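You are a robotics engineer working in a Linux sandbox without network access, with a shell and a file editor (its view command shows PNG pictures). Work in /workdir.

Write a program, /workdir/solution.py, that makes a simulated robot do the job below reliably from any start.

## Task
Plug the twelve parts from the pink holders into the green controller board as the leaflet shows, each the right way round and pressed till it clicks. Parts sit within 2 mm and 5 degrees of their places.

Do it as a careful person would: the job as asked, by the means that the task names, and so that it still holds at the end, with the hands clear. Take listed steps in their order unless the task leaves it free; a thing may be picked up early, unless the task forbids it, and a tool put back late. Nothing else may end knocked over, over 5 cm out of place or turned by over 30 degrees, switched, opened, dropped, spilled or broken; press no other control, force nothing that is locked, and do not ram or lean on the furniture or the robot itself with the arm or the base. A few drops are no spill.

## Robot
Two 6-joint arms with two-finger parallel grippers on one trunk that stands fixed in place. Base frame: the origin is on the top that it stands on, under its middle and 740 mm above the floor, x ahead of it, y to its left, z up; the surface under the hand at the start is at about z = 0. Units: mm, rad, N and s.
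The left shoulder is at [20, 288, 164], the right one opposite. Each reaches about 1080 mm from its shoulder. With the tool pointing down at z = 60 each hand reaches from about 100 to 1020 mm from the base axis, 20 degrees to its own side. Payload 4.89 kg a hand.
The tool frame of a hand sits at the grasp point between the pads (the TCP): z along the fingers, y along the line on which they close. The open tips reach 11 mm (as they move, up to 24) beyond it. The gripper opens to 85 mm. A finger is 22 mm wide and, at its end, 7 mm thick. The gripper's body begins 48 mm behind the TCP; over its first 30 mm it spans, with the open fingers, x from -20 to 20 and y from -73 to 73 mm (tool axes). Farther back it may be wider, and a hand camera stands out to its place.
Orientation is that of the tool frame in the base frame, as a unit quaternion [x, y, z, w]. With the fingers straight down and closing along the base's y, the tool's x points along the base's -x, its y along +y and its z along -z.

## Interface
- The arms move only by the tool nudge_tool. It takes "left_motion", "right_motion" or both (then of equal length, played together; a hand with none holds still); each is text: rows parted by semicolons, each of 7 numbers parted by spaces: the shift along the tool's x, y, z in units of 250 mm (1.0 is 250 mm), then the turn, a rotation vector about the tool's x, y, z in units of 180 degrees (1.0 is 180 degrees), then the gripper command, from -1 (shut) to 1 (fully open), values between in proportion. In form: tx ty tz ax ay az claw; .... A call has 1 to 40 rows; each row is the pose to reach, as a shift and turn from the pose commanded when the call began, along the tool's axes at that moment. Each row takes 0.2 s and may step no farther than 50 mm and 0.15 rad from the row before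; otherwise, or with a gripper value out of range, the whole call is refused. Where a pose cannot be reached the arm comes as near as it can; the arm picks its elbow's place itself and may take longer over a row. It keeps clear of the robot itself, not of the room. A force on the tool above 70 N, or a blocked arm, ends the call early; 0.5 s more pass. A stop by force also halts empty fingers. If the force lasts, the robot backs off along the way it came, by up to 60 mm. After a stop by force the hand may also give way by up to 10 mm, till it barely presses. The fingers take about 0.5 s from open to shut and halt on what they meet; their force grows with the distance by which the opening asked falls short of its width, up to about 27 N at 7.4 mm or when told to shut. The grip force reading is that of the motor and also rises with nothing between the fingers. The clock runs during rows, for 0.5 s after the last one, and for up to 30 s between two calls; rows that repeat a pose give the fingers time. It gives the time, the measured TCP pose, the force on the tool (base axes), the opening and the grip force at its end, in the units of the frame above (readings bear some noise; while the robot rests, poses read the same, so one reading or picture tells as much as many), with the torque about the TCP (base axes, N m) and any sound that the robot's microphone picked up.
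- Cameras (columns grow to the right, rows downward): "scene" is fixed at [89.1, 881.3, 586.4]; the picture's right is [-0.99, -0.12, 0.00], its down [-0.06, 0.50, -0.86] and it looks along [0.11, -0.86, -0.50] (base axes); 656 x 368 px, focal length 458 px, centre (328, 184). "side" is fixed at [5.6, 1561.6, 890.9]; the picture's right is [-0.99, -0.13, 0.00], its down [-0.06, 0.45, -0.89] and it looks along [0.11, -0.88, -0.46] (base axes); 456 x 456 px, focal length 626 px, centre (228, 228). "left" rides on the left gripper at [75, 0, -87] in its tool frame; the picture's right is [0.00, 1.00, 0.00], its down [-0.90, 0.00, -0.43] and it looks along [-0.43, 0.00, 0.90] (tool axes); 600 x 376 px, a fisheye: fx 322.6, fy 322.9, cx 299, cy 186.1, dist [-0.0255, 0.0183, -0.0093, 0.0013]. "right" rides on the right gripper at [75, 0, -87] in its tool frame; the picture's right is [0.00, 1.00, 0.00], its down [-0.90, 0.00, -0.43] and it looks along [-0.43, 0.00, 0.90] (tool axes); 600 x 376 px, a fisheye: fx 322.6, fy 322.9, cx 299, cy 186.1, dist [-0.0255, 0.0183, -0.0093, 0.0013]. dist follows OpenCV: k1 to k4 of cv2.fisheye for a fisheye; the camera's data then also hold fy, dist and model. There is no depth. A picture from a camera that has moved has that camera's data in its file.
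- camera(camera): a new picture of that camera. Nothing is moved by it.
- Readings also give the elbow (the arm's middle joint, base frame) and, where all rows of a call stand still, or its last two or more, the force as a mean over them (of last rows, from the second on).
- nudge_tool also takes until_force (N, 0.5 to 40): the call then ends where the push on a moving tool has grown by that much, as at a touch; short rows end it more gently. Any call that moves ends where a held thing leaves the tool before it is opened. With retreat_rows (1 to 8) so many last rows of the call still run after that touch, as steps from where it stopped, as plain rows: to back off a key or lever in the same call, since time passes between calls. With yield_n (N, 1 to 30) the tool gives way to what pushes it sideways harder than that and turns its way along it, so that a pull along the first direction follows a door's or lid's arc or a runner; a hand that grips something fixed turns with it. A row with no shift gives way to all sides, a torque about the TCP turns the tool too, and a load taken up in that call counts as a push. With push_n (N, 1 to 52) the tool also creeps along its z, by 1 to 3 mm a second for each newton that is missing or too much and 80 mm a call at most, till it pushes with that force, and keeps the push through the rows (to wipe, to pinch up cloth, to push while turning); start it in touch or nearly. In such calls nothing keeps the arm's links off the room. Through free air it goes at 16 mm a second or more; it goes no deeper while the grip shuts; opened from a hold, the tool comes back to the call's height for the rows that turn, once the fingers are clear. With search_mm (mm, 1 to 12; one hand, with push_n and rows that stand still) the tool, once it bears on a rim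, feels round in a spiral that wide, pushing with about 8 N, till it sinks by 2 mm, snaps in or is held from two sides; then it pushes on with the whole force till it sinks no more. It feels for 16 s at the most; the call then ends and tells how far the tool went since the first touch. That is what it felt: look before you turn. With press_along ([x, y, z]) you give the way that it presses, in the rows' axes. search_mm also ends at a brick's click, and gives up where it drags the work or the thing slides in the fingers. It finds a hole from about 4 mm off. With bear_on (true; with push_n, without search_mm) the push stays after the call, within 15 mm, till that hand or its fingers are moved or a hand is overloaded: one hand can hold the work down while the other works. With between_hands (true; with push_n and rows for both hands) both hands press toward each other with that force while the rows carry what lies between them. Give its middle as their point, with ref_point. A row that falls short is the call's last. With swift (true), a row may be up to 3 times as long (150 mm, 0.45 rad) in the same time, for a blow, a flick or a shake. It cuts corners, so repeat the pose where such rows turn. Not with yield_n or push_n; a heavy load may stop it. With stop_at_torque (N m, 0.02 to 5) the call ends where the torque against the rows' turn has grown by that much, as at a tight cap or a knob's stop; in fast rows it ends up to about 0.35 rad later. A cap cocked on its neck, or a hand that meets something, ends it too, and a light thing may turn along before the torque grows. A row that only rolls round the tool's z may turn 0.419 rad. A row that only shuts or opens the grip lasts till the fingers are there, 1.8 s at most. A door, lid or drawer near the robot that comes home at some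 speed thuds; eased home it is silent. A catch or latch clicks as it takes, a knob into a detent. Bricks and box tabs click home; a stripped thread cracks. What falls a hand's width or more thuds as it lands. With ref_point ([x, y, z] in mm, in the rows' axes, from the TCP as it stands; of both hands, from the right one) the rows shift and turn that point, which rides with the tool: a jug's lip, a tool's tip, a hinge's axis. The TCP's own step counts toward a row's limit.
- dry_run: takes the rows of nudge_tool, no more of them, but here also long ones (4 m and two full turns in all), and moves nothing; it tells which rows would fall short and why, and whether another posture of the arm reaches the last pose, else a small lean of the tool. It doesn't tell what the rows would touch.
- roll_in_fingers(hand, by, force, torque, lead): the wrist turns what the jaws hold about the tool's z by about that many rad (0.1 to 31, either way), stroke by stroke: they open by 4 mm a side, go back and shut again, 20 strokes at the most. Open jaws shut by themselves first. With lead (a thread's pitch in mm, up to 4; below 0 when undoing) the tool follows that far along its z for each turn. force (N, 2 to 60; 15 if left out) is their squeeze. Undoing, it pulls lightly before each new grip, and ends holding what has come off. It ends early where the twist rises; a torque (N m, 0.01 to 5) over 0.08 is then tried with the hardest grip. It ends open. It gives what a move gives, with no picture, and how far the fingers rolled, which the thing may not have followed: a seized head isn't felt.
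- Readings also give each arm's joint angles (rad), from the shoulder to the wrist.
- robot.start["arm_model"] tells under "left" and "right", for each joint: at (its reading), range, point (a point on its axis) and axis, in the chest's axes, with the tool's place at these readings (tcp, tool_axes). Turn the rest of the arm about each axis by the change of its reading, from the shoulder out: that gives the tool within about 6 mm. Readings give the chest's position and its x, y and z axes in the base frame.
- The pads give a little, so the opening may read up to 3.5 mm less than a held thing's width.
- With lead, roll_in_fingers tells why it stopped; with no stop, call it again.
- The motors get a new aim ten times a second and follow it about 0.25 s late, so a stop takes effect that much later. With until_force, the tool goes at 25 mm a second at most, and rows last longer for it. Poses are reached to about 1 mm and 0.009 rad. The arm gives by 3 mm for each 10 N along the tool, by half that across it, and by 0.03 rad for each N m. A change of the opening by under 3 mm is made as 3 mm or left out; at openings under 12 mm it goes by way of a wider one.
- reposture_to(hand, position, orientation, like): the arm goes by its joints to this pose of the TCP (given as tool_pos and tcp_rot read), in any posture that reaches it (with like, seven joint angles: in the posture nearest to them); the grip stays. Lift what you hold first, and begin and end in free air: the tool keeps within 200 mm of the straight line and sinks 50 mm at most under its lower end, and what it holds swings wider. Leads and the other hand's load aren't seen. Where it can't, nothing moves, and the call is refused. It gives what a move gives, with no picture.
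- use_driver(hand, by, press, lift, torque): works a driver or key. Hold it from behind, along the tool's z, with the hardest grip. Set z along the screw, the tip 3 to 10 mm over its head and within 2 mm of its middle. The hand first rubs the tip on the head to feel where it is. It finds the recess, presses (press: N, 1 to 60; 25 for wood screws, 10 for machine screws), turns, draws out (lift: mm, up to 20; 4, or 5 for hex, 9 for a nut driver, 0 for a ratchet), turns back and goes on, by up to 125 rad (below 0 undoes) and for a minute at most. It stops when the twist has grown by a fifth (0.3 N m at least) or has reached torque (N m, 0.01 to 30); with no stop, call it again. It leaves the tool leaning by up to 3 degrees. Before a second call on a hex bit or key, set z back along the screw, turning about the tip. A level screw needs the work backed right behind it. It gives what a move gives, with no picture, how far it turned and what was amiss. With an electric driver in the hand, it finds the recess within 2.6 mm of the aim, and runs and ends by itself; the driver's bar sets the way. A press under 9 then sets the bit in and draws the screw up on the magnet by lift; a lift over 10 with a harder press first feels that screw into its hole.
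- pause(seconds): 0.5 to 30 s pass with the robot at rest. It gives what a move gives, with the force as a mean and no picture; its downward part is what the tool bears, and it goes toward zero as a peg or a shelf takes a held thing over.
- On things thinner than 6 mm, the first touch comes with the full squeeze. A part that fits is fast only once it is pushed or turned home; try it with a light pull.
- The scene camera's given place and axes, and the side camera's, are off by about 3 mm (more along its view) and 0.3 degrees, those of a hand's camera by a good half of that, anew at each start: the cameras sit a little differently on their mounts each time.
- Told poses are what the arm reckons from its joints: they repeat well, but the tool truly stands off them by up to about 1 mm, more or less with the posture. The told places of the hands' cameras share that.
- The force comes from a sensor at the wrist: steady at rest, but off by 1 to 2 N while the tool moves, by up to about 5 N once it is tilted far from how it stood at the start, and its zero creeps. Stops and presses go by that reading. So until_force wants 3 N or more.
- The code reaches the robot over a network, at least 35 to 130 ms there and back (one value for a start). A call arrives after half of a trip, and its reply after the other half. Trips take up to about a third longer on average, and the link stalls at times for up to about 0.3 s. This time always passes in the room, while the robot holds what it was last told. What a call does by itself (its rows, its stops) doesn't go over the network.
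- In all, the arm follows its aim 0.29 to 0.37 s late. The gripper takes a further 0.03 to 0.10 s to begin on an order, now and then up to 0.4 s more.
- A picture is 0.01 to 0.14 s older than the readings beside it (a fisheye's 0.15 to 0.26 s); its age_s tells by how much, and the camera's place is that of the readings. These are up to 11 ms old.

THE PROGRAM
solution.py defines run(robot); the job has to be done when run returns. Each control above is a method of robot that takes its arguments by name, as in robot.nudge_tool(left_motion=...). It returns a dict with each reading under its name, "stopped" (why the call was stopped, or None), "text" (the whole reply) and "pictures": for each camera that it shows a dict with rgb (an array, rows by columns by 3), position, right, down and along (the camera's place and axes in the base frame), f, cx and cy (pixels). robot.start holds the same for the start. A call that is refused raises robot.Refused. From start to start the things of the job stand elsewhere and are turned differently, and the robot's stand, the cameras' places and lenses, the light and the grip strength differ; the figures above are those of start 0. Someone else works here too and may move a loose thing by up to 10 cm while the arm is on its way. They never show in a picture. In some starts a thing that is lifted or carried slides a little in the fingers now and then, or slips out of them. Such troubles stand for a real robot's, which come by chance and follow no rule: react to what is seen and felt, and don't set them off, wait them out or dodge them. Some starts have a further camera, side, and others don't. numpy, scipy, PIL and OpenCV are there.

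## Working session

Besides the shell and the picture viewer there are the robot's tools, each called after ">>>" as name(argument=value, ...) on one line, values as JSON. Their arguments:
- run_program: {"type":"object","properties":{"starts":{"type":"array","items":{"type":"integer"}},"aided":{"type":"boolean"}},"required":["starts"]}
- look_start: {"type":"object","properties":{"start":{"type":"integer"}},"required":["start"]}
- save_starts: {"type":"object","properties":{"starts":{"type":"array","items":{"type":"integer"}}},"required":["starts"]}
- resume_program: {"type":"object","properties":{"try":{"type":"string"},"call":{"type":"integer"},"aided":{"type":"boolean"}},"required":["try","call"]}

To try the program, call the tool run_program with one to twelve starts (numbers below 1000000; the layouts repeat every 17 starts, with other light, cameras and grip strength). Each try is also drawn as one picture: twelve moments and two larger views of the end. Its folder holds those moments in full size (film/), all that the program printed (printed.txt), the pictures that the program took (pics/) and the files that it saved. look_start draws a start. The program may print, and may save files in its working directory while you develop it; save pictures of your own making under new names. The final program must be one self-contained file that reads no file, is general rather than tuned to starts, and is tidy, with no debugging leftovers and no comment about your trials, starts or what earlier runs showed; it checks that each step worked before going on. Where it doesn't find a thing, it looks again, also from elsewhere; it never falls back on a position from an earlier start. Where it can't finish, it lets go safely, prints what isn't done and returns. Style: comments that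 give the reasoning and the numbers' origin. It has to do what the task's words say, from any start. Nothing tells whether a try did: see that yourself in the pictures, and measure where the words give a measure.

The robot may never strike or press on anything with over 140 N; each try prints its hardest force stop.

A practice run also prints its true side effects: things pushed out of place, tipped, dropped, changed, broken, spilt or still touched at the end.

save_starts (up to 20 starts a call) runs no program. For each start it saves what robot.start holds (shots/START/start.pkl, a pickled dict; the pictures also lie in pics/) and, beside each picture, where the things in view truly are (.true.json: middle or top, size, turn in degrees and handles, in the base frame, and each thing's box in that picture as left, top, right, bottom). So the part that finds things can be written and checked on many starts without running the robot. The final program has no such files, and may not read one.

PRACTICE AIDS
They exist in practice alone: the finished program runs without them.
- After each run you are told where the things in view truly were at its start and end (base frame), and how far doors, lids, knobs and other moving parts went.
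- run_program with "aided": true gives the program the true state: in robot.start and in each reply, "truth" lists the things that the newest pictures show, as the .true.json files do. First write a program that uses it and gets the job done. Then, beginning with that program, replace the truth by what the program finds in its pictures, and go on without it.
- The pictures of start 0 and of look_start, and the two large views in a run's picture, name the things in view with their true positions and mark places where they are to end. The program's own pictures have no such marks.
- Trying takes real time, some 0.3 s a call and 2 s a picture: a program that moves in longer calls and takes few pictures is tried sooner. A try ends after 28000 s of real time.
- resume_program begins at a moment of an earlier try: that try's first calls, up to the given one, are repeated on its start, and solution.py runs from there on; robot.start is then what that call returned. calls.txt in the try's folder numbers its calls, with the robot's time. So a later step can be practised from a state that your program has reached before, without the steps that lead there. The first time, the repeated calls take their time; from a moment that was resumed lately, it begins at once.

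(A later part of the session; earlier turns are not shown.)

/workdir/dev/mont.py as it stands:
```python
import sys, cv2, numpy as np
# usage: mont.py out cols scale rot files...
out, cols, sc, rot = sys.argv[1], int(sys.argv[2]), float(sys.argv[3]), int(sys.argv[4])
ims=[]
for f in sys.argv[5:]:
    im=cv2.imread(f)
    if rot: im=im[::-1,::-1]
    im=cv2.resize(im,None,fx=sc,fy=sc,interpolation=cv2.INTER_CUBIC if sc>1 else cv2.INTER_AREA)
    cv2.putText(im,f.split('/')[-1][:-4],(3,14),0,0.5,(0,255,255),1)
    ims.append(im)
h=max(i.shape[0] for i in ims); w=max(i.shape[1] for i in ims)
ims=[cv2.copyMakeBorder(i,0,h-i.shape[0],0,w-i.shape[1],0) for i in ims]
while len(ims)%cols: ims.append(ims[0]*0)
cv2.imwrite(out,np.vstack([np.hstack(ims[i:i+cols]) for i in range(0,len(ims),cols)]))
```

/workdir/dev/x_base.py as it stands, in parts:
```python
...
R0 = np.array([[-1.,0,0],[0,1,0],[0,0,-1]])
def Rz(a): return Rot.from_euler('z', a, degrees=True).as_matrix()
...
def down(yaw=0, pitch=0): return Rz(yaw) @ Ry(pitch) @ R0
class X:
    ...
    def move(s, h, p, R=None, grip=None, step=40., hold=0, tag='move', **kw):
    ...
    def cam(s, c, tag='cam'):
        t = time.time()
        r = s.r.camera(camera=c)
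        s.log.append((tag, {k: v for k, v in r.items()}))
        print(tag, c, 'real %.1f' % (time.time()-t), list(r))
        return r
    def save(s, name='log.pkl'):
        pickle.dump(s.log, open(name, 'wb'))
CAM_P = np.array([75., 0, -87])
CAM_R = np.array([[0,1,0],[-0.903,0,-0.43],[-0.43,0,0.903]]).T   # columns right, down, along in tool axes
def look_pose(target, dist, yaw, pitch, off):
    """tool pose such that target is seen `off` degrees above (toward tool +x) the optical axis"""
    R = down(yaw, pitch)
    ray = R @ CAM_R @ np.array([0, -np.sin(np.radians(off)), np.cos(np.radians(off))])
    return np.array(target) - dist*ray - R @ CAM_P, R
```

>>> run_program(starts=[0], aided=true)

```text
start 0: the program ran to its end; ended at 171 s after 131 calls; force stops 0; side effects: none; picture: runs/004_start0/film.png
truly, at the start (base frame, mm): processor module middle [334.0, 376.0, 8.0], turned -174.0 degrees; display module middle [209.0, -319.0, 20.0], turned 59.0 degrees; buzzer middle [215.0, -405.0, 10.0], turned -5.0 degrees; motor driver middle [269.0, 373.0, 11.0], turned -63.0 degrees; speed knob middle [375.0, -39.0, 9.0], turned 118.0 degrees; motor driver middle [195.0, -134.0, 12.0], turned 77.0 degrees; terminal block middle [145.0, 23.0, 11.0], turned 123.0 degrees; fuse middle [369.0, 156.0, 13.0], turned -177.0 degrees; relay middle [130.0, -201.0, 24.0], turned -113.0 degrees; terminal block middle [368.0, 48.0, 11.0], turned 24.0 degrees; controller leaflet middle [525.0, 47.0, 133.0], turned -96.0 degrees; module holder middle [245.0, 260.0, 8.0], turned -90.0 degrees
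truly, at the end (base frame, mm): radio card middle [93.0, 93.0, 10.0], turned 60.0 degrees; processor module middle [336.0, 375.0, 8.0], turned -174.0 degrees; display module middle [209.0, -319.0, 20.0], turned 59.0 degrees; buzzer middle [215.0, -405.0, 10.0], turned -5.0 degrees; motor driver middle [269.0, 373.0, 11.0], turned -63.0 degrees; speed knob middle [378.0, -40.0, 9.0], turned 117.0 degrees; motor driver middle [196.0, -134.0, 12.0], turned 78.0 degrees; terminal block middle [145.0, 23.0, 11.0], turned 123.0 degrees; fuse middle [369.0, 156.0, 13.0], turned -177.0 degrees; relay middle [130.0, -201.0, 24.0], turned -113.0 degrees; terminal block middle [368.0, 48.0, 11.0], turned 24.0 degrees; module holder middle [245.0, 260.0, 8.0], turned -90.0 degrees; module holder middle [133.0, -264.0, 8.0], turned -77.0 degrees; roller middle [190.0, 480.0, 22.0], turned 0.0 degrees; roller middle [236.0, 480.0, 22.0], turned 0.0 degrees; roller middle [282.0, 480.0, 22.0], turned 0.0 degrees
 13.2 stopped None pics [] t 138.2 real 2.3
move left aim [300.  15. 260.] at [299.9, 14.2, 260.3] F [-0.5, -0.1, -1.0] gap 13.2 stopped None pics [] t 141.7 real 4.4
motor_held left real 1.7 ['stopped', 'text', 'taken', 'truth', 'pictures']
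ray [-0.69  0.73 -0.  ]
ray [-1.   -0.06 -0.  ]
move left aim [ 195 -134  200] at [195.6, -134.4, 199.5] F [0.2, 0.7, 0.0] gap 13.2 stopped None pics [] t 145.1 real 3.9
move left aim [ 195.  -134.    39.5] at [195.4, -135.3, 40.9] F [0.3, 1.1, 3.3] gap 13.2 stopped None pics [] t 146.9 real 2.3
move left aim [ 195.  -134.    39.5] at [195.1, -134.3, 37.8] F [-0.2, 0.0, 0.6] gap 60.0 stopped None pics [] t 148.5 real 1.4
move left aim [ 195 -134  120] at [194.8, -132.9, 119.8] F [0.1, 0.1, -0.1] gap 60.0 stopped None pics [] t 149.8 real 0.9
move left aim [ 94  92 120] at [94.6, 91.5, 120.2] F [0.2, 0.2, 0.4] gap 60.0 stopped None pics [] t 151.9 real 1.9
move left aim [152.93  57.97  46.81] at [153.1, 58.6, 47.2] F [-0.3, 0.5, 0.9] gap 60.0 stopped None pics [] t 153.2 real 1.1
radio_top left real 1.4 ['stopped', 'text', 'taken', 'truth', 'pictures']
move left aim [94 92 70] at [93.6, 91.4, 69.4] F [0.2, -0.4, -0.2] gap 60.0 stopped None pics [] t 154.5 real 1.3
radio_pre left real 1.4 ['stopped', 'text', 'taken', 'truth', 'pictures']
move left aim [94 92 34] at [93.4, 92.8, 34.5] F [0.0, 0.1, 1.0] gap 60.0 stopped None pics [] t 155.6 real 0.8
radio_at left real 1.4 ['stopped', 'text', 'taken', 'truth', 'pictures']
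move left aim [94 92 34] at [94.6, 91.2, 34.4] F [-0.3, 1.1, 3.5] gap 19.9 stopped None pics [] t 157.4 real 2.0
radio_shut left real 1.4 ['stopped', 'text', 'taken', 'truth', 'pictures']
move left aim [ 94  92 200] at [94.2, 92.4, 199.9] F [-0.1, 0.1, -0.3] gap 19.9 stopped None pics [] t 159.3 real 2.0
move left aim [300.  15. 260.] at [286.2, 20.6, 255.7] F [-0.6, 0.1, -0.5] gap 19.9 stopped None pics [] t 162.6 real 3.8
radio_held left real 1.4 ['stopped', 'text', 'taken', 'truth', 'pictures']
ray [-0.69  0.73 -0.  ]
ray [-1.   -0.06 -0.  ]
move left aim [ 94  92 200] at [93.7, 91.6, 199.3] F [0.3, -0.1, 0.6] gap 19.9 stopped None pics [] t 165.9 real 4.5
move left aim [94.  92.  34.5] at [93.2, 93.1, 34.9] F [0.2, 0.5, 1.0] gap 19.9 stopped None pics [] t 167.7 real 1.6
move left aim [94.  92.  34.5] at [93.1, 92.2, 34.8] F [0.0, 0.4, 0.4] gap 59.3 stopped None pics [] t 169.2 real 1.0
move left aim [ 94  92 120] at [94.9, 92.0, 119.6] F [0.3, 0.2, -0.4] gap 59.3 stopped None pics [] t 170.5 real 1.3
```

>>> save_starts(starts=[17,18,19,34,36])

```text
shots/17: start.pkl, pics/000_scene.true.json, pics/000_right.true.json, pics/000_left.true.json, pics/000_side.true.json
shots/18: start.pkl, pics/000_scene.true.json, pics/000_right.true.json, pics/000_left.true.json, pics/000_side.true.json
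shots/19: start.pkl, pics/000_scene.true.json, pics/000_right.true.json, pics/000_left.true.json, pics/000_side.true.json
shots/34: start.pkl, pics/000_scene.true.json, pics/000_right.true.json, pics/000_left.true.json, pics/000_side.true.json
shots/36: start.pkl, pics/000_scene.true.json, pics/000_right.true.json, pics/000_left.true.json, pics/000_side.true.json
```

```bash
cd /workdir; grep -E "TOUCH" runs/004_start0/printed.txt | cut -c1-330; grep -B1 _shut runs/004_start0/printed.txt | grep move; python3 -c "
import json,pickle
for s in (17,34,18,19,36):
    t=json.load(open(f'shots/{s}/pics/000_scene.true.json'))
    d=pickle.load(open(f'shots/{s}/start.pkl','rb'))
    print('==',s,d['left_tool_pos'],d['right_tool_pos'],{k:(v['position'],v['f'],v['rgb'].shape) for k,v in d['pictures'].items()})
    for th in t['things'][:4]:
        print('  ',th['name'],th['centre'],th['yaw'],th['tilt'])
"
cat > dev/logm.py <<'EOF'
import sys, pickle, cv2, numpy as np, re
# usage: logm.py run out cols scale regex [x0 y0 x1 y1]
log=pickle.load(open(sys.argv[1]+'/log.pkl','rb'))
out,cols,sc,rx=sys.argv[2],int(sys.argv[3]),float(sys.argv[4]),sys.argv[5]
crop=[int(a) for a in sys.argv[6:10]]
ims=[]
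for i,(tag,r) in enumerate(log):
    if re.search(rx,tag):
        for c,p in r.get('pictures',{}).items():
            im=p['rgb'][:,:,::-1]
            if crop: im=im[crop[1]:crop[3],crop[0]:crop[2]]
            im=cv2.resize(np.ascontiguousarray(im[::-1,::-1]),None,fx=sc,fy=sc,interpolation=cv2.INTER_CUBIC if sc>1 else cv2.INTER_AREA)
            cv2.putText(im,f'{i} {tag}',(3,14),0,0.5,(0,255,255),1); ims.append(im)
h=max(i.shape[0] for i in ims); w=max(i.shape[1] for i in ims)
ims=[cv2.copyMakeBorder(i,0,h-i.shape[0],0,w-i.shape[1],0) for i in ims]
while len(ims)%cols: ims.append(ims[0]*0)
cv2.imwrite(out,np.vstack([np.hstack(ims[i:i+cols]) for i in range(0,len(ims),cols)]))
EOF
python3 dev/logm.py runs/004_start0 v/a.png 3 4 '_top' 220 0 380 130; python3 dev/logm.py runs/004_start0 v/b.png 3 3 '_shut' 190 150 410 376
```

```text
   TOUCH 1 85.2 [400.7, 260.3, 10.8] [0.2, 0.0, 1.0] time_s: 13.4 | left_tool_pos: [400.7, 260.3, 10.8] | left_tcp_rot: [-0.001, 1.0, 0.0, 0.0] | left_force: [0.2, 0.0, 1.0] | left_wrist_torque: [-0.02, 0.0, 0.01] | left_finger_gap: 85.2 | left_grasp_force: 0.7 | left_joint angles: [0.075, 0.108, 0.0, 2.482, 2.59, 1.571, 0.075] 
   TOUCH 0.5 64.3 [400.1, 259.8, 17.9] [0.7, -0.5, 1.1] time_s: 18.8 | left_tool_pos: [400.1, 259.8, 17.9] | left_tcp_rot: [-0.001, 1.0, 0.0, 0.001] | left_force: [0.7, -0.5, 1.1] | left_wrist_torque: [0.05, 0.05, 0.01] | left_finger_gap: 64.3 | left_grasp_force: 0.5 | left_joint angles: [0.075, 0.084, 0.0, 2.477, 2.562, 1.571, 
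   TOUCH 0 42.5 [400.2, 260.0, 22.3] [-0.2, -0.1, 1.2] time_s: 23.9 | left_tool_pos: [400.2, 260.0, 22.3] | left_tcp_rot: [-0.001, 1.0, 0.0, 0.001] | left_force: [-0.2, -0.1, 1.2] | left_wrist_torque: [0.02, -0.04, 0.01] | left_finger_gap: 42.5 | left_grasp_force: 0.0 | left_joint angles: [0.075, 0.07, 0.0, 2.471, 2.543, 1.571, 
   TOUCH -0.3 29.3 [398.9, 260.5, 23.6] [0.2, -0.1, 1.2] time_s: 28.9 | left_tool_pos: [398.9, 260.5, 23.6] | left_tcp_rot: [-0.001, 1.0, 0.0, 0.001] | left_force: [0.2, -0.1, 1.2] | left_wrist_torque: [0.04, -0.03, 0.02] | left_finger_gap: 29.3 | left_grasp_force: 0.0 | left_joint angles: [0.073, 0.063, 0.0, 2.475, 2.539, 1.571
   TOUCH -0.5 21.6 [399.8, 260.4, 24.2] [0.5, -0.2, 1.4] time_s: 33.9 | left_tool_pos: [399.8, 260.4, 24.2] | left_tcp_rot: [-0.001, 1.0, 0.0, 0.002] | left_force: [0.5, -0.2, 1.4] | left_wrist_torque: [0.05, 0.0, 0.0] | left_finger_gap: 21.6 | left_grasp_force: 0.0 | left_joint angles: [0.073, 0.063, 0.0, 2.473, 2.538, 1.571, 0
   TOUCH -0.7 12.5 [399.9, 260.3, 24.4] [0.6, 0.4, 1.6] time_s: 38.8 | left_tool_pos: [399.9, 260.3, 24.4] | left_tcp_rot: [-0.001, 1.0, 0.0, 0.002] | left_force: [0.6, 0.4, 1.6] | left_wrist_torque: [-0.03, 0.05, 0.01] | left_finger_gap: 12.5 | left_grasp_force: 0.1 | left_joint angles: [0.073, 0.063, 0.0, 2.473, 2.538, 1.571, 
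   TOUCH -1 0.0 [400.5, 259.3, 24.0] [-0.1, -0.3, 1.3] time_s: 43.9 | left_tool_pos: [400.5, 259.3, 24.0] | left_tcp_rot: [-0.001, 1.0, -0.001, 0.001] | left_force: [-0.1, -0.3, 1.3] | left_wrist_torque: [0.07, -0.01, 0.04] | left_finger_gap: 0.0 | left_grasp_force: 19.2 | left_joint angles: [0.077, 0.066, 0.0, 2.47, 2.539, 1.56
move left aim [334 376  31] at [334.3, 375.6, 31.2] F [-0.2, -0.1, 0.6] gap 30.0 stopped None pics [] t 53.1 real 1.7
move left aim [368  48  37] at [367.8, 48.2, 36.9] F [0.4, -0.2, 0.4] gap 15.1 stopped None pics [] t 74.6 real 1.9
move left aim [369 156  42] at [369.6, 155.6, 42.3] F [0.0, 0.2, 0.7] gap 9.1 stopped None pics [] t 95.5 real 1.4
move left aim [375 -39  32] at [375.2, -38.6, 32.6] F [0.3, 0.1, 0.2] gap 22.1 stopped None pics [] t 115.8 real 2.0
move left aim [ 195 -134   39] at [195.1, -134.0, 40.6] F [0.1, 0.9, 4.1] gap 13.2 stopped None pics [] t 136.6 real 1.7
move left aim [94 92 34] at [94.6, 91.2, 34.4] F [-0.3, 1.1, 3.5] gap 19.9 stopped None pics [] t 157.4 real 2.0
== 17 [534.3, 171.7, 284.3] [507.8, -239.4, 249.0] {'scene': (array([433.2, 671.1, 730.7]), 349.8, (368, 656, 3)), 'right': (array([ 433.3, -238.5,  336.7]), 322.6, (376, 600, 3)), 'left': (array([458.7, 172.3, 371.3]), 322.6, (376, 600, 3)), 'side': (array([ -30.6,   23.1, 1065.7]), 427.7, (456, 456, 3))}
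   radio card [94.0, 92.0, 10.0] 60.0 0
   processor module [335.0, 376.0, 8.0] -174.0 0
   display module [209.0, -319.0, 20.0] 59.0 0
   buzzer [215.0, -405.0, 10.0] -5.0 0
== 34 [535.4, 167.2, 348.7] [496.8, -260.3, 339.1] {'scene': (array([540.4, 664.8, 677.6]), 419.5, (368, 656, 3)), 'right': (array([ 422.2, -259.2,  427.4]), 322.6, (376, 600, 3)), 'left': (array([460.2, 167.8, 435.6]), 322.6, (376, 600, 3)), 'side': (array([   0. ,    3.4, 1073.1]), 398.1, (456, 456, 3))}
   radio card [94.0, 92.0, 10.0] 60.0 0
   processor module [335.0, 376.0, 8.0] -174.0 0
   display module [209.0, -319.0, 20.0] 59.0 0
   buzzer [215.0, -405.0, 10.0] -5.0 0
== 18 [517.5, 217.2, 286.3] [496.6, -261.3, 245.3] {'scene': (array([ 41.2, 795.5, 534.3]), 456.0, (368, 656, 3)), 'right': (array([ 422. , -262.1,  333.2]), 322.6, (376, 600, 3)), 'left': (array([443.2, 216.7, 373.4]), 322.6, (376, 600, 3)), 'side': (array([ 543.1, 1546.8,  596.2]), 626.4, (456, 456, 3))}
   radio card [260.0, 50.0, 12.0] 179.0 12
   processor module [501.0, 150.0, 8.0] 115.0 0
   display module [261.0, -235.0, 13.0] 151.0 18
   buzzer [145.0, -76.0, 12.0] 77.0 91
== 19 [560.1, -21.4, 309.3] [350.6, -896.0, 299.7] {'scene': (array([-45.3, 145. , 982.1]), 477.1, (368, 656, 3)), 'right': (array([ 275.2, -897.3,  387.6]), 322.6, (376, 600, 3)), 'left': (array([485.3, -22.3, 396.2]), 322.6, (376, 600, 3)), 'side': (array([462.6, 859.1, 498.1]), 626.4, (456, 456, 3))}
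   radio card [328.0, -335.0, 10.0] -91.0 90
   processor module [105.0, -196.0, 8.0] 177.0 0
   display module [176.0, -867.0, 10.0] 88.0 0
   buzzer [97.0, -783.0, 12.0] -173.0 91
== 36 [384.7, -52.2, 301.1] [350.1, -898.6, 350.9] {'scene': (array([-119.4,  -54.9,  849.2]), 288.0, (368, 656, 3)), 'right': (array([ 275.4, -897.5,  438.9]), 322.6, (376, 600, 3)), 'left': (array([309.3, -51.3, 387.7]), 322.6, (376, 600, 3)), 'side': (array([468.3, 402.8, 331.8]), 599.0, (456, 456, 3))}
   radio card [328.0, -335.0, 10.0] -91.0 90
   processor module [105.0, -196.0, 8.0] 177.0 0
   display module [176.0, -867.0, 10.0] 88.0 0
   buzzer [97.0, -783.0, 12.0] -173.0 91
```

View /workdir/v/a.png

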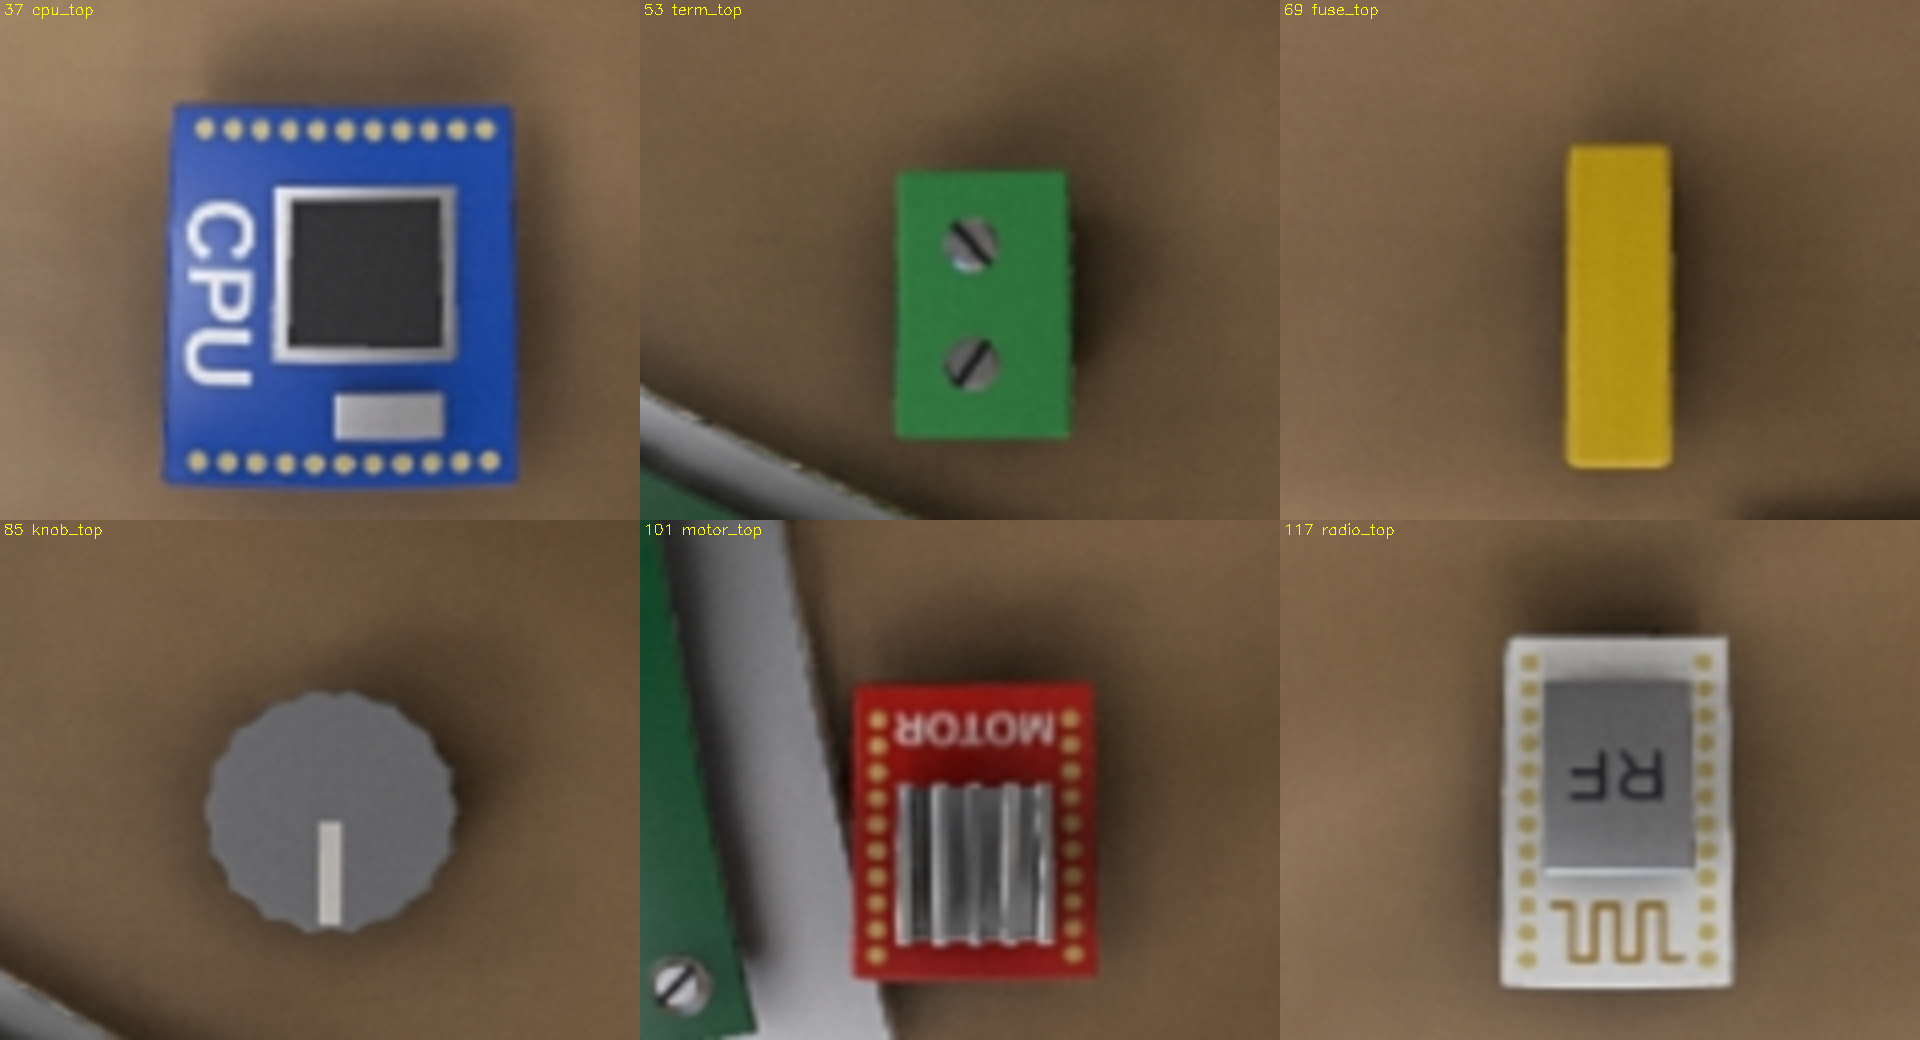

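View /workdir/v/b.png

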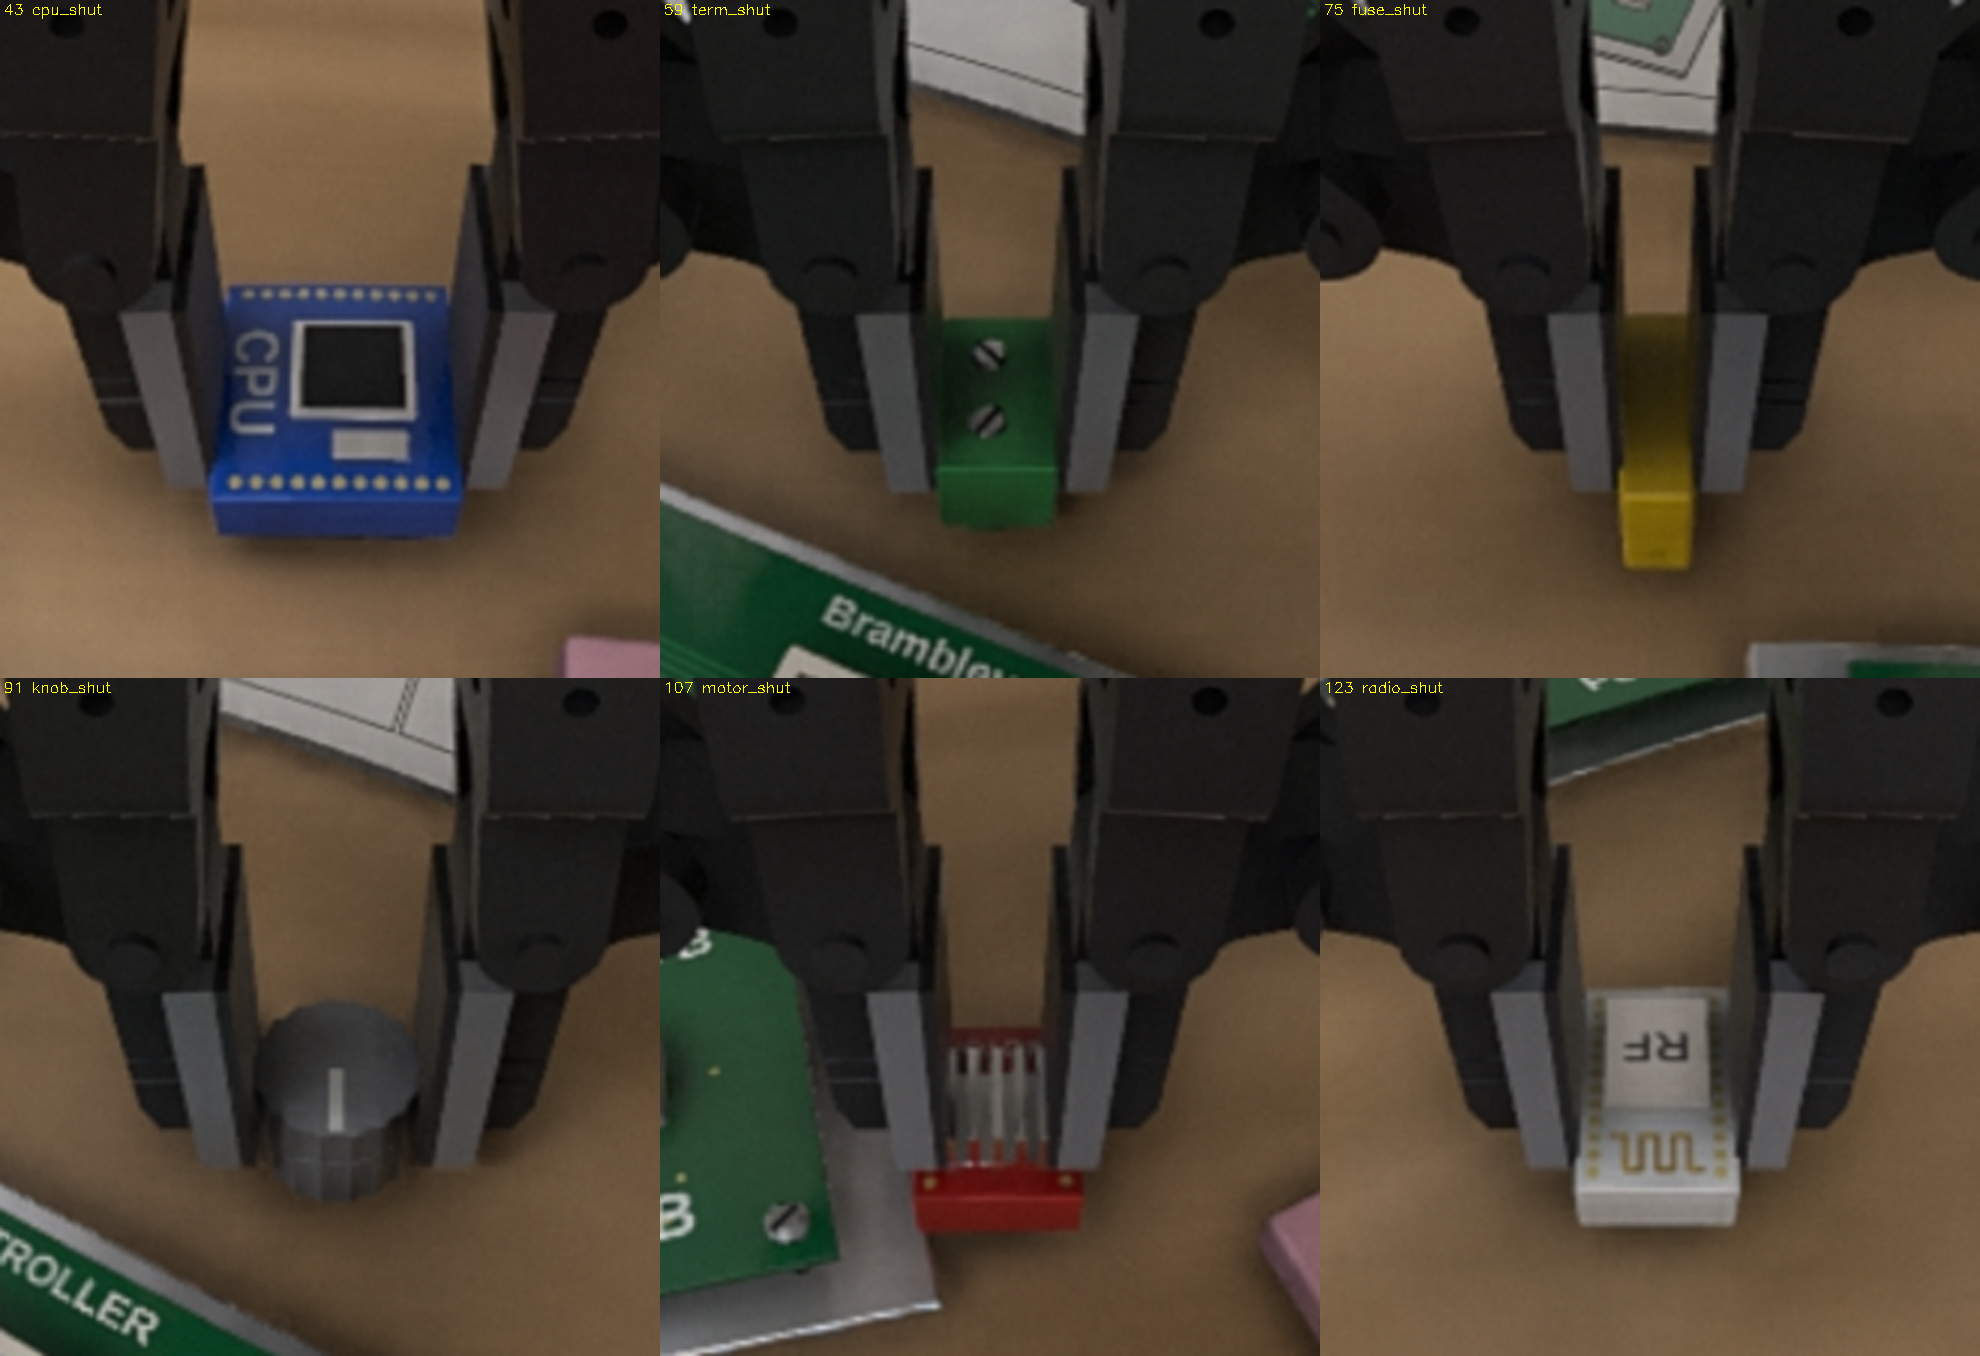

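```bash
cd /workdir; python3 dev/mont.py v/a.png 2 1.2 1 shots/17/pics/000_left.png shots/17/pics/000_right.png shots/34/pics/000_left.png shots/34/pics/000_right.png; python3 -c "
import json
for s in (17,34):
  for th in json.load(open(f'shots/{s}/pics/000_scene.true.json'))['things']: print(th['name'],th['centre'],th['yaw'],th['tilt'])"
```

```text
radio card [94.0, 92.0, 10.0] 60.0 0
processor module [335.0, 376.0, 8.0] -174.0 0
display module [209.0, -319.0, 20.0] 59.0 0
buzzer [215.0, -405.0, 10.0] -5.0 0
motor driver [270.0, 373.0, 11.0] -63.0 90
tilt sensor [54.0, 240.0, 8.0] -51.0 0
speed knob [375.0, -39.0, 9.0] 118.0 0
motor driver [195.0, -134.0, 12.0] 77.0 0
terminal block [145.0, 23.0, 11.0] 123.0 0
fuse [369.0, 155.0, 13.0] -177.0 0
relay [130.0, -201.0, 24.0] -113.0 0
terminal block [368.0, 48.0, 11.0] 24.0 0
controller leaflet [525.0, 47.0, 133.0] -96.0 0
module holder [245.0, 260.0, 8.0] -90.0 0
module holder [133.0, -264.0, 8.0] -77.0 0
radio card [94.0, 92.0, 10.0] 60.0 0
processor module [335.0, 376.0, 8.0] -174.0 0
display module [209.0, -319.0, 20.0] 59.0 0
buzzer [215.0, -405.0, 10.0] -5.0 0
motor driver [270.0, 373.0, 11.0] -63.0 90
tilt sensor [54.0, 240.0, 8.0] -51.0 0
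speed knob [375.0, -39.0, 9.0] 118.0 0
motor driver [195.0, -134.0, 12.0] 77.0 0
terminal block [145.0, 23.0, 11.0] 123.0 0
fuse [369.0, 155.0, 13.0] -177.0 0
relay [130.0, -201.0, 24.0] -113.0 0
terminal block [368.0, 48.0, 11.0] 24.0 0
controller leaflet [525.0, 47.0, 133.0] -96.0 0
```

View /workdir/v/a.png

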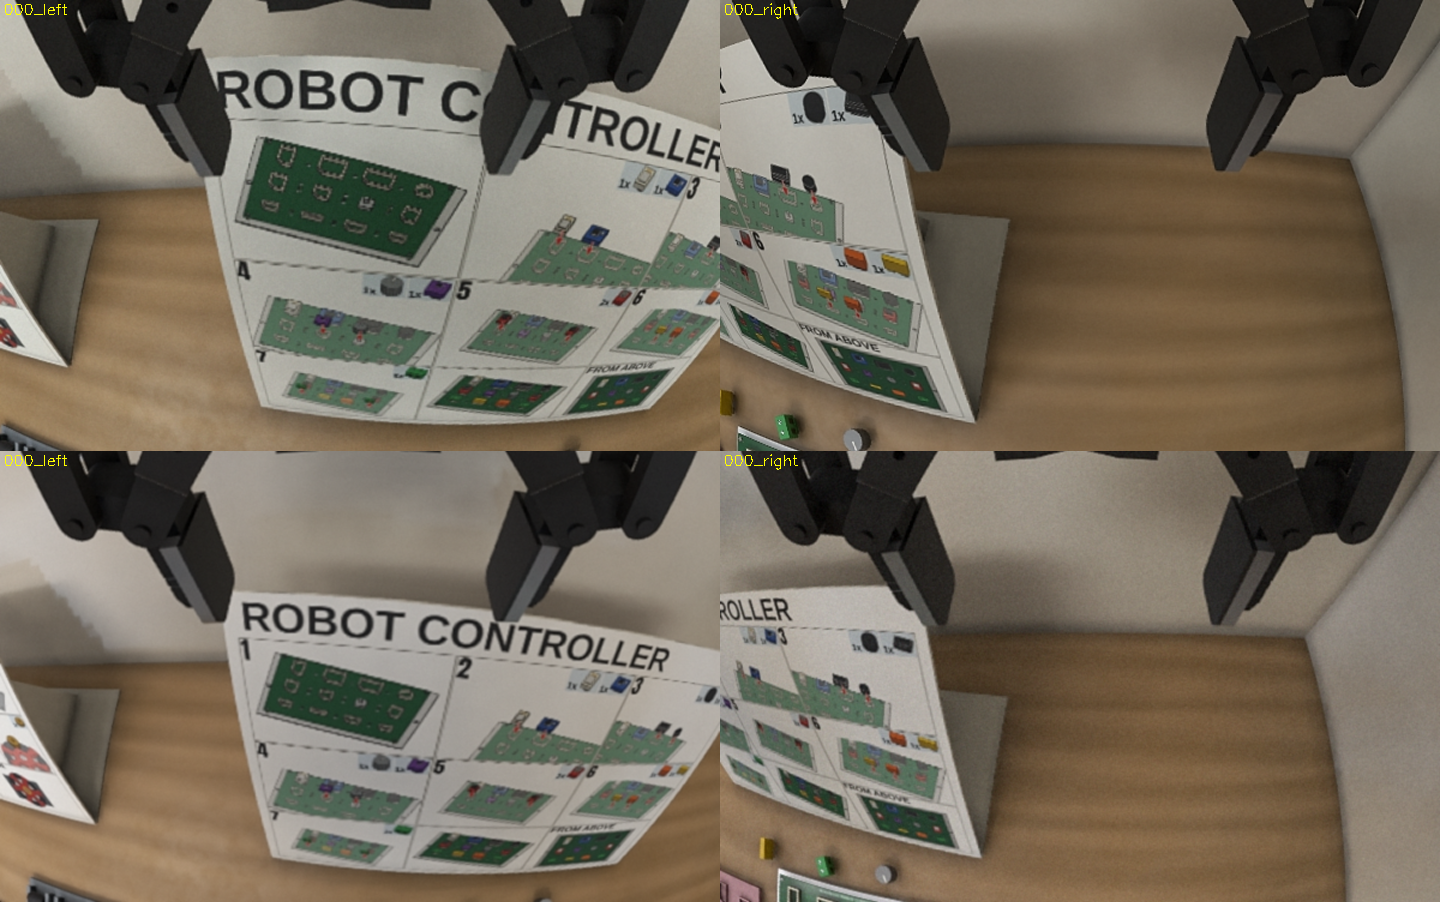

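```bash
cd /workdir; cat > dev/x_kin.py <<'EOF'
SIDE = {'left': 1, 'right': -1}
LIM = np.array([[-2.967, 2.967], [-1.658, 1.955], [0.035, 2.862], [-1.152, 4.765], [-2.967, 2.967], [-3.054, 3.054]])
def fk(h, q):
    s = SIDE[h]; phi = -s*q[0]
    u = np.array([np.cos(phi), np.sin(phi), 0]); v = np.array([-u[1], u[0], 0]); k = np.array([0, 0, 1.])
    B = np.array([60, 420*s, 164.])
    E = B + 425*(u*np.sin(q[1]) + k*np.cos(q[1]))
    W1 = E + 392*(u*np.sin(q[1]+q[2]) + k*np.cos(q[1]+q[2]))
    th = q[1]+q[2]-q[3]
    R = Rot.from_euler('ZYXZ', [phi, th, s*(q[4]-np.pi/2), s*q[5]]).as_matrix() @ R0
    W = W1 - s*134*v + 100*(u*np.cos(th) - k*np.sin(th))
    return W + 242*R[:, 2], R
def ik(h, p, R, flip=False):
    s = SIDE[h]
    W = p - 242*R[:, 2] - np.array([60, 420*s, 164.])
    r = np.hypot(W[0], W[1])
    if r < 134: return None
    phi = np.arctan2(W[1], W[0]) + s*np.arcsin(134/r)
    th, a, b = Rot.from_matrix(Rz(-np.degrees(phi)) @ R @ R0).as_euler('YXZ')
    if flip: th, a, b = th+np.pi, np.pi-a, b+np.pi
    wrap = lambda x, c=0: (x-c+np.pi) % (2*np.pi) - np.pi + c
    x = np.sqrt(r*r-134**2) - 100*np.cos(th); z = W[2] + 100*np.sin(th)
    c = (x*x+z*z-425**2-392**2)/(2*425*392)
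    if abs(c) > 1: return None
    q4 = np.arccos(c); q2 = np.arctan2(x, z) - np.arctan2(392*np.sin(q4), 425+392*c)
    return np.array([-s*phi, q2, q4, wrap(q2+q4-th, 1.8), wrap(s*a+np.pi/2), wrap(s*b)])
EOF
cat > dev/t_kin.py <<'EOF'
exec(open('dev/x_base.py').read()); exec(open('dev/x_kin.py').read())
log=pickle.load(open('runs/004_start0/log.pkl','rb'))+pickle.load(open('runs/003_start0/log.pkl','rb'))
E=[]
for tag,r in log:
    for h in ('left','right'):
        if h+'_tool_pos' in r:
            q=np.delete(r[h+'_joint angles'],2)
            p,R=fk(h,q); Rm=Rot.from_quat(r[h+'_tcp_rot']).as_matrix()
            E.append(np.r_[p-r[h+'_tool_pos'],np.degrees(Rot.from_matrix(R@Rm.T).as_rotvec()), ik(h,np.array(r[h+'_tool_pos']),Rm)-q])
E=np.array(E); np.set_printoptions(precision=3); print(E[0::2].mean(0),E[0::2].std(0),E[1::2].mean(0),E[1::2].std(0),sep='\n')
# camera told pose relative to told tool pose
last=None
for tag,r in log[:70]:
    if 'left_tool_pos' in r: last=r
    elif 'left' in r['pictures']:
        c=r['pictures']['left']; Rm=Rot.from_quat(last['left_tcp_rot']).as_matrix()
        Rc=np.array([c['right'],c['down'],c['along']]).T
        print(tag,Rm.T@(c['position']-last['left_tool_pos']),np.degrees(Rot.from_matrix(Rm.T@Rc@CAM_R.T).as_rotvec()), c['age_s'])
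print(r['text'] if 'taken' in r else '', [x[1]['text'] for x in log if 'taken' in x[1]][0],[x[1]['taken'] for x in log if 'taken' in x[1]][0])
EOF
python3 dev/t_kin.py
```

```text
Traceback (most recent call last):
  File "/workdir/dev/t_kin.py", line 8, in <module>
    p,R=fk(h,q); Rm=Rot.from_quat(r[h+'_tcp_rot']).as_matrix()
        ~~^^^^^
  File "<string>", line 10, in fk
  File "scipy/spatial/transform/_rotation.pyx", line 1413, in scipy.spatial.transform._rotation.Rotation.from_euler
ValueError: Expected axis specification to be a non-empty string of upto 3 characters, got ZYXZ
```

```bash
cd /workdir; sed -i "s/R = Rot.from_euler('ZYXZ', \[phi, th, s\*(q\[4\]-np.pi\/2), s\*q\[5\]\]).as_matrix() @ R0/R = Rz(np.degrees(phi)) @ Rot.from_euler('YXZ', [th, s*(q[4]-np.pi\/2), s*q[5]]).as_matrix() @ R0/" dev/x_kin.py; python3 dev/t_kin.py
```

```text
[-0.041  0.087  0.029  0.014  0.01  -0.004  0.     0.     0.     0.001 -0.     0.   ]
[0.352 0.273 0.35  0.066 0.068 0.06  0.001 0.001 0.001 0.002 0.001 0.002]
[-0.147 -0.065 -0.193 -0.005  0.039 -0.001  0.    -0.    -0.     0.    -0.     0.   ]
[0.218 0.223 0.182 0.018 0.052 0.04  0.001 0.    0.    0.001 0.    0.001]
cam [ 74.899   0.65  -86.9  ] [-0.035  0.015 -0.011] 0.201
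cam [ 74.599   0.749 -87.1  ] [-0.035 -0.005 -0.035] 0.219
cam [ 74.525   0.449 -87.049] [-0.015  0.074 -0.045] 0.212
cam [ 74.425   0.549 -87.249] [-0.007  0.03  -0.052] 0.195
cam [ 74.551   0.275 -87.199] [-0.118  0.106 -0.045] 0.211
cam [ 74.551   0.375 -87.2  ] [-0.122  0.063 -0.029] 0.21
cam [ 74.554   0.377 -86.5  ] [-0.093  0.047 -0.044] 0.202
cam [ 74.652   0.576 -86.8  ] [-0.096  0.04  -0.037] 0.201
cpu_top [ 74.744   0.489 -86.793] [-0.004 -0.023 -0.121] 0.219
cpu_pre [ 74.182   0.398 -86.969] [-0.037  0.163 -0.079] 0.194
cpu_at [ 74.376   0.186 -86.894] [-0.042 -0.    -0.075] 0.218
cpu_shut [ 74.391   0.337 -86.635] [-0.102  0.041 -0.04 ] 0.204
cpu_held [ 74.429   0.625 -87.76 ] [ 0.008 -0.067  0.015] 0.213
term_top [ 74.386  -0.023 -86.623] [-0.115 -0.041 -0.11 ] 0.187
term_pre [ 74.249   0.564 -87.016] [-0.045  0.054 -0.025] 0.215
term_at [ 74.772  -0.089 -86.877] [-0.22  -0.049 -0.043] 0.219
term_shut [ 74.644   0.09  -86.893] [-0.163 -0.01  -0.014] 0.205
term_held [ 74.823  -0.204 -87.874] [-0.143 -0.054 -0.086] 0.217
fuse_top [ 74.935   0.525 -86.76 ] [-0.019 -0.07  -0.011] 0.203
taken taken 
```

```bash
cd /workdir; cat dev/x_base.py dev/x_kin.py - > solution.py <<'EOF'
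def run(robot):
    x = X(robot)
    x.move('left', [535, 172, 330]); x.move('left', [300, 200, 330])
    x.move('right', [400, -300, 330])
    S = np.array([280., 0, 230])
    # name, centre, tip z, hand yaw
    jobs = {'left': [('cpu', [335, 376], 9, 6), ('term', [368, 48], 14, 24), ('fuse', [369, 155], 19, 3), ('knob', [375, -39], 10, 28), ('motor', [195, -134], 11, -13), ('radio', [94, 92], 11, -30),
          ('display', [209, -319], 22, -121), ('buzzer', [215, -405], 12, -95), ('relay', [130, -201], 31, -113)], 'right': [('tilt', [54, 240], 9, 39)]}
    for h in ('left', 'right'):
        o = 'right' if h == 'left' else 'left'; s = SIDE[h]
        Rv = down(-90*s, 90)
        ray = Rv @ CAM_R @ np.array([0, -np.sin(np.radians(12)), np.cos(np.radians(12))])
        pv = S - 68*ray - Rv @ CAM_P
        far = pv + [120, -60*s, 60]
        print('view', pv, ik(o, pv, Rv), ik(o, far, Rv))
        x.move(h, [300, 200*s, 330], down(0))
        for name, c, tip, yaw in jobs[h]:
            x.move(o, [450, -330*s, 330], down(0))
            x.move(h, [c[0], c[1], 130], down(yaw), grip=0.4)
            p, R = look_pose([c[0], c[1], tip+8], 105, yaw, 0, 22)
            p[2] = max(p[2], 65)
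            x.move(h, p, R); x.cam(h, name+'_top')
            x.move(h, [c[0], c[1], 80], down(yaw)); x.cam(h, name+'_pre')
            x.move(h, [c[0], c[1], tip+23.5], down(yaw), hold=1)
            x.move(h, [c[0], c[1], tip+23.5], down(yaw), grip=-1, hold=4)
            x.move(h, [c[0], c[1], 130], down(yaw))
            x.move(h, S+[0, 120*s, 60], down(0))
            x.cam(h, name+'_held')
            x.move(o, pv, Rv)
            for k, R in enumerate([down(0), down(90*s), down(170*s), down(90*s), down(0), down(-90*s), down(-90*s, -45), down(-90*s, -80), Rz(35) @ down(-90*s, -60)]):
                x.move(h, S - 24*R[:, 2], R)
                if k not in (3, 4): x.cam(o, name+'_side%d' % k)
            x.move(h, S+[0, 120*s, 60], down(0))
            x.move(o, [450, -330*s, 330], down(0))
            x.move(h, [c[0], c[1], 130], down(yaw))
            x.move(h, [c[0], c[1], tip+24], down(yaw))
            x.move(h, [c[0], c[1], tip+24], grip=0.4, hold=3)
            x.move(h, [c[0], c[1], 130], down(yaw))
            x.save()
        x.move(h, [350, 300*s, 330], down(0))
EOF
```

```text
(no output)
```

>>> run_program(starts=[17], aided=true)

```text
start 17: the program ran to its end; ended at 476 s after 347 calls; force stops 0; side effects: none; picture: runs/006_start17/film.png
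truly, at the start (base frame, mm): radio card middle [94.0, 92.0, 10.0], turned 60.0 degrees; processor module middle [335.0, 376.0, 8.0], turned -174.0 degrees; display module middle [209.0, -319.0, 20.0], turned 59.0 degrees; buzzer middle [215.0, -405.0, 10.0], turned -5.0 degrees; motor driver middle [270.0, 373.0, 11.0], turned -63.0 degrees; tilt sensor middle [54.0, 240.0, 8.0], turned -51.0 degrees; speed knob middle [375.0, -39.0, 9.0], turned 118.0 degrees; motor driver middle [195.0, -134.0, 12.0], turned 77.0 degrees; terminal block middle [145.0, 23.0, 11.0], turned 123.0 degrees; fuse middle [369.0, 155.0, 13.0], turned -177.0 degrees; relay middle [130.0, -201.0, 24.0], turned -113.0 degrees; terminal block middle [368.0, 48.0, 11.0], turned 24.0 degrees; controller leaflet middle [525.0, 47.0, 133.0], turned -96.0 degrees; module holder middle [245.0, 260.0, 8.0], turned -90.0 degrees; module holder middle [133.0, -264.0, 8.0], turned -77.0 degrees
truly, at the end (base frame, mm): radio card middle [94.0, 92.0, 10.0], turned 60.0 degrees; processor module middle [335.0, 376.0, 8.0], turned -174.0 degrees; display module middle [209.0, -319.0, 20.0], turned 59.0 degrees; buzzer middle [200.0, -387.0, 12.0], turned 84.0 degrees; motor driver middle [270.0, 373.0, 11.0], turned -63.0 degrees; tilt sensor middle [54.0, 240.0, 8.0], turned -51.0 degrees; speed knob middle [377.0, -38.0, 9.0], turned 118.0 degrees; motor driver middle [195.0, -134.0, 12.0], turned 77.0 degrees; terminal block middle [145.0, 23.0, 11.0], turned 123.0 degrees; fuse middle [369.0, 155.0, 13.0], turned -177.0 degrees; relay middle [130.0, -201.0, 24.0], turned -113.0 degrees; terminal block middle [368.0, 49.0, 11.0], turned 24.0 degrees; module holder middle [133.0, -264.0,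 8.0], turned -77.0 degrees; controller leaflet middle [541.0, 49.0, 133.0], turned -94.0 degrees
 [] t 459.3 real 0.9
tilt_side0 left real 1.3 ['stopped', 'text', 'taken', 'truth', 'pictures']
move right aim [280.   0. 254.] at [367.1, -174.7, 266.0] F [0.2, 0.2, 1.3] gap 0.0 stopped None pics [] t 460.4 real 1.3
tilt_side1 left real 1.3 ['stopped', 'text', 'taken', 'truth', 'pictures']
move right aim [280.   0. 254.] at [367.1, -174.7, 266.0] F [0.3, 0.5, 0.8] gap 0.0 stopped None pics [] t 461.5 real 1.6
tilt_side2 left real 1.4 ['stopped', 'text', 'taken', 'truth', 'pictures']
move right aim [280.   0. 254.] at [367.1, -174.7, 265.9] F [0.5, 0.7, 0.8] gap 0.0 stopped None pics [] t 462.6 real 1.3
move right aim [280.   0. 254.] at [367.1, -174.7, 265.9] F [0.3, 0.5, 0.9] gap 0.0 stopped None pics [] t 463.6 real 0.9
move right aim [280.   0. 254.] at [367.1, -174.7, 265.9] F [0.3, 0.6, 0.6] gap 0.0 stopped None pics [] t 464.6 real 1.7
tilt_side5 left real 1.3 ['stopped', 'text', 'taken', 'truth', 'pictures']
move right aim [280.   -16.97 246.97] at [367.1, -174.7, 265.9] F [0.1, 0.7, 0.8] gap 0.0 stopped None pics [] t 465.7 real 2.3
tilt_side6 left real 1.3 ['stopped', 'text', 'taken', 'truth', 'pictures']
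move right aim [280.   -23.64 234.17] at [367.1, -174.7, 265.9] F [0.3, 0.5, 0.9] gap 0.0 stopped None pics [] t 466.8 real 1.5
tilt_side7 left real 1.4 ['stopped', 'text', 'taken', 'truth', 'pictures']
move right aim [291.92 -17.03 242.  ] at [367.1, -174.7, 266.0] F [0.2, 0.7, 0.6] gap 0.0 stopped None pics [] t 467.9 real 2.0
tilt_side8 left real 1.5 ['stopped', 'text', 'taken', 'truth', 'pictures']
move right aim [ 280. -120.  290.] at [367.1, -174.7, 266.0] F [0.2, 0.7, 0.7] gap 0.0 stopped None pics [] t 469.0 real 1.1
move left aim [450 330 330] at [201.5, -353.1, 78.1] F [0.0, -0.3, 0.4] gap 59.5 stopped None pics [] t 470.0 real 2.4
move right aim [ 54 240 130] at [367.1, -174.7, 265.9] F [0.3, 0.5, 0.9] gap 0.0 stopped None pics [] t 470.9 real 1.9
move right aim [ 54 240  33] at [367.1, -174.7, 265.9] F [0.3, 0.8, 0.8] gap 0.0 stopped None pics [] t 471.9 real 2.1
move right aim [ 54 240  33] at [367.1, -174.7, 265.9] F [0.2, 0.7, 0.8] gap 59.5 stopped None pics [] t 473.6 real 2.7
move right aim [ 54 240 130] at [367.1, -174.7, 265.9] F [0.3, 0.7, 0.9] gap 59.5 stopped None pics [] t 474.6 real 1.8
move right aim [ 350 -300  330] at [358.6, -235.9, 296.7] F [-0.2, 0.6, 0.5] gap 59.5 stopped stopped in row 5 (left hand): the arm was blocked (arm near the other arm); the commanded pose is now the measured one pics [] t 476.2 real 1.6
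```

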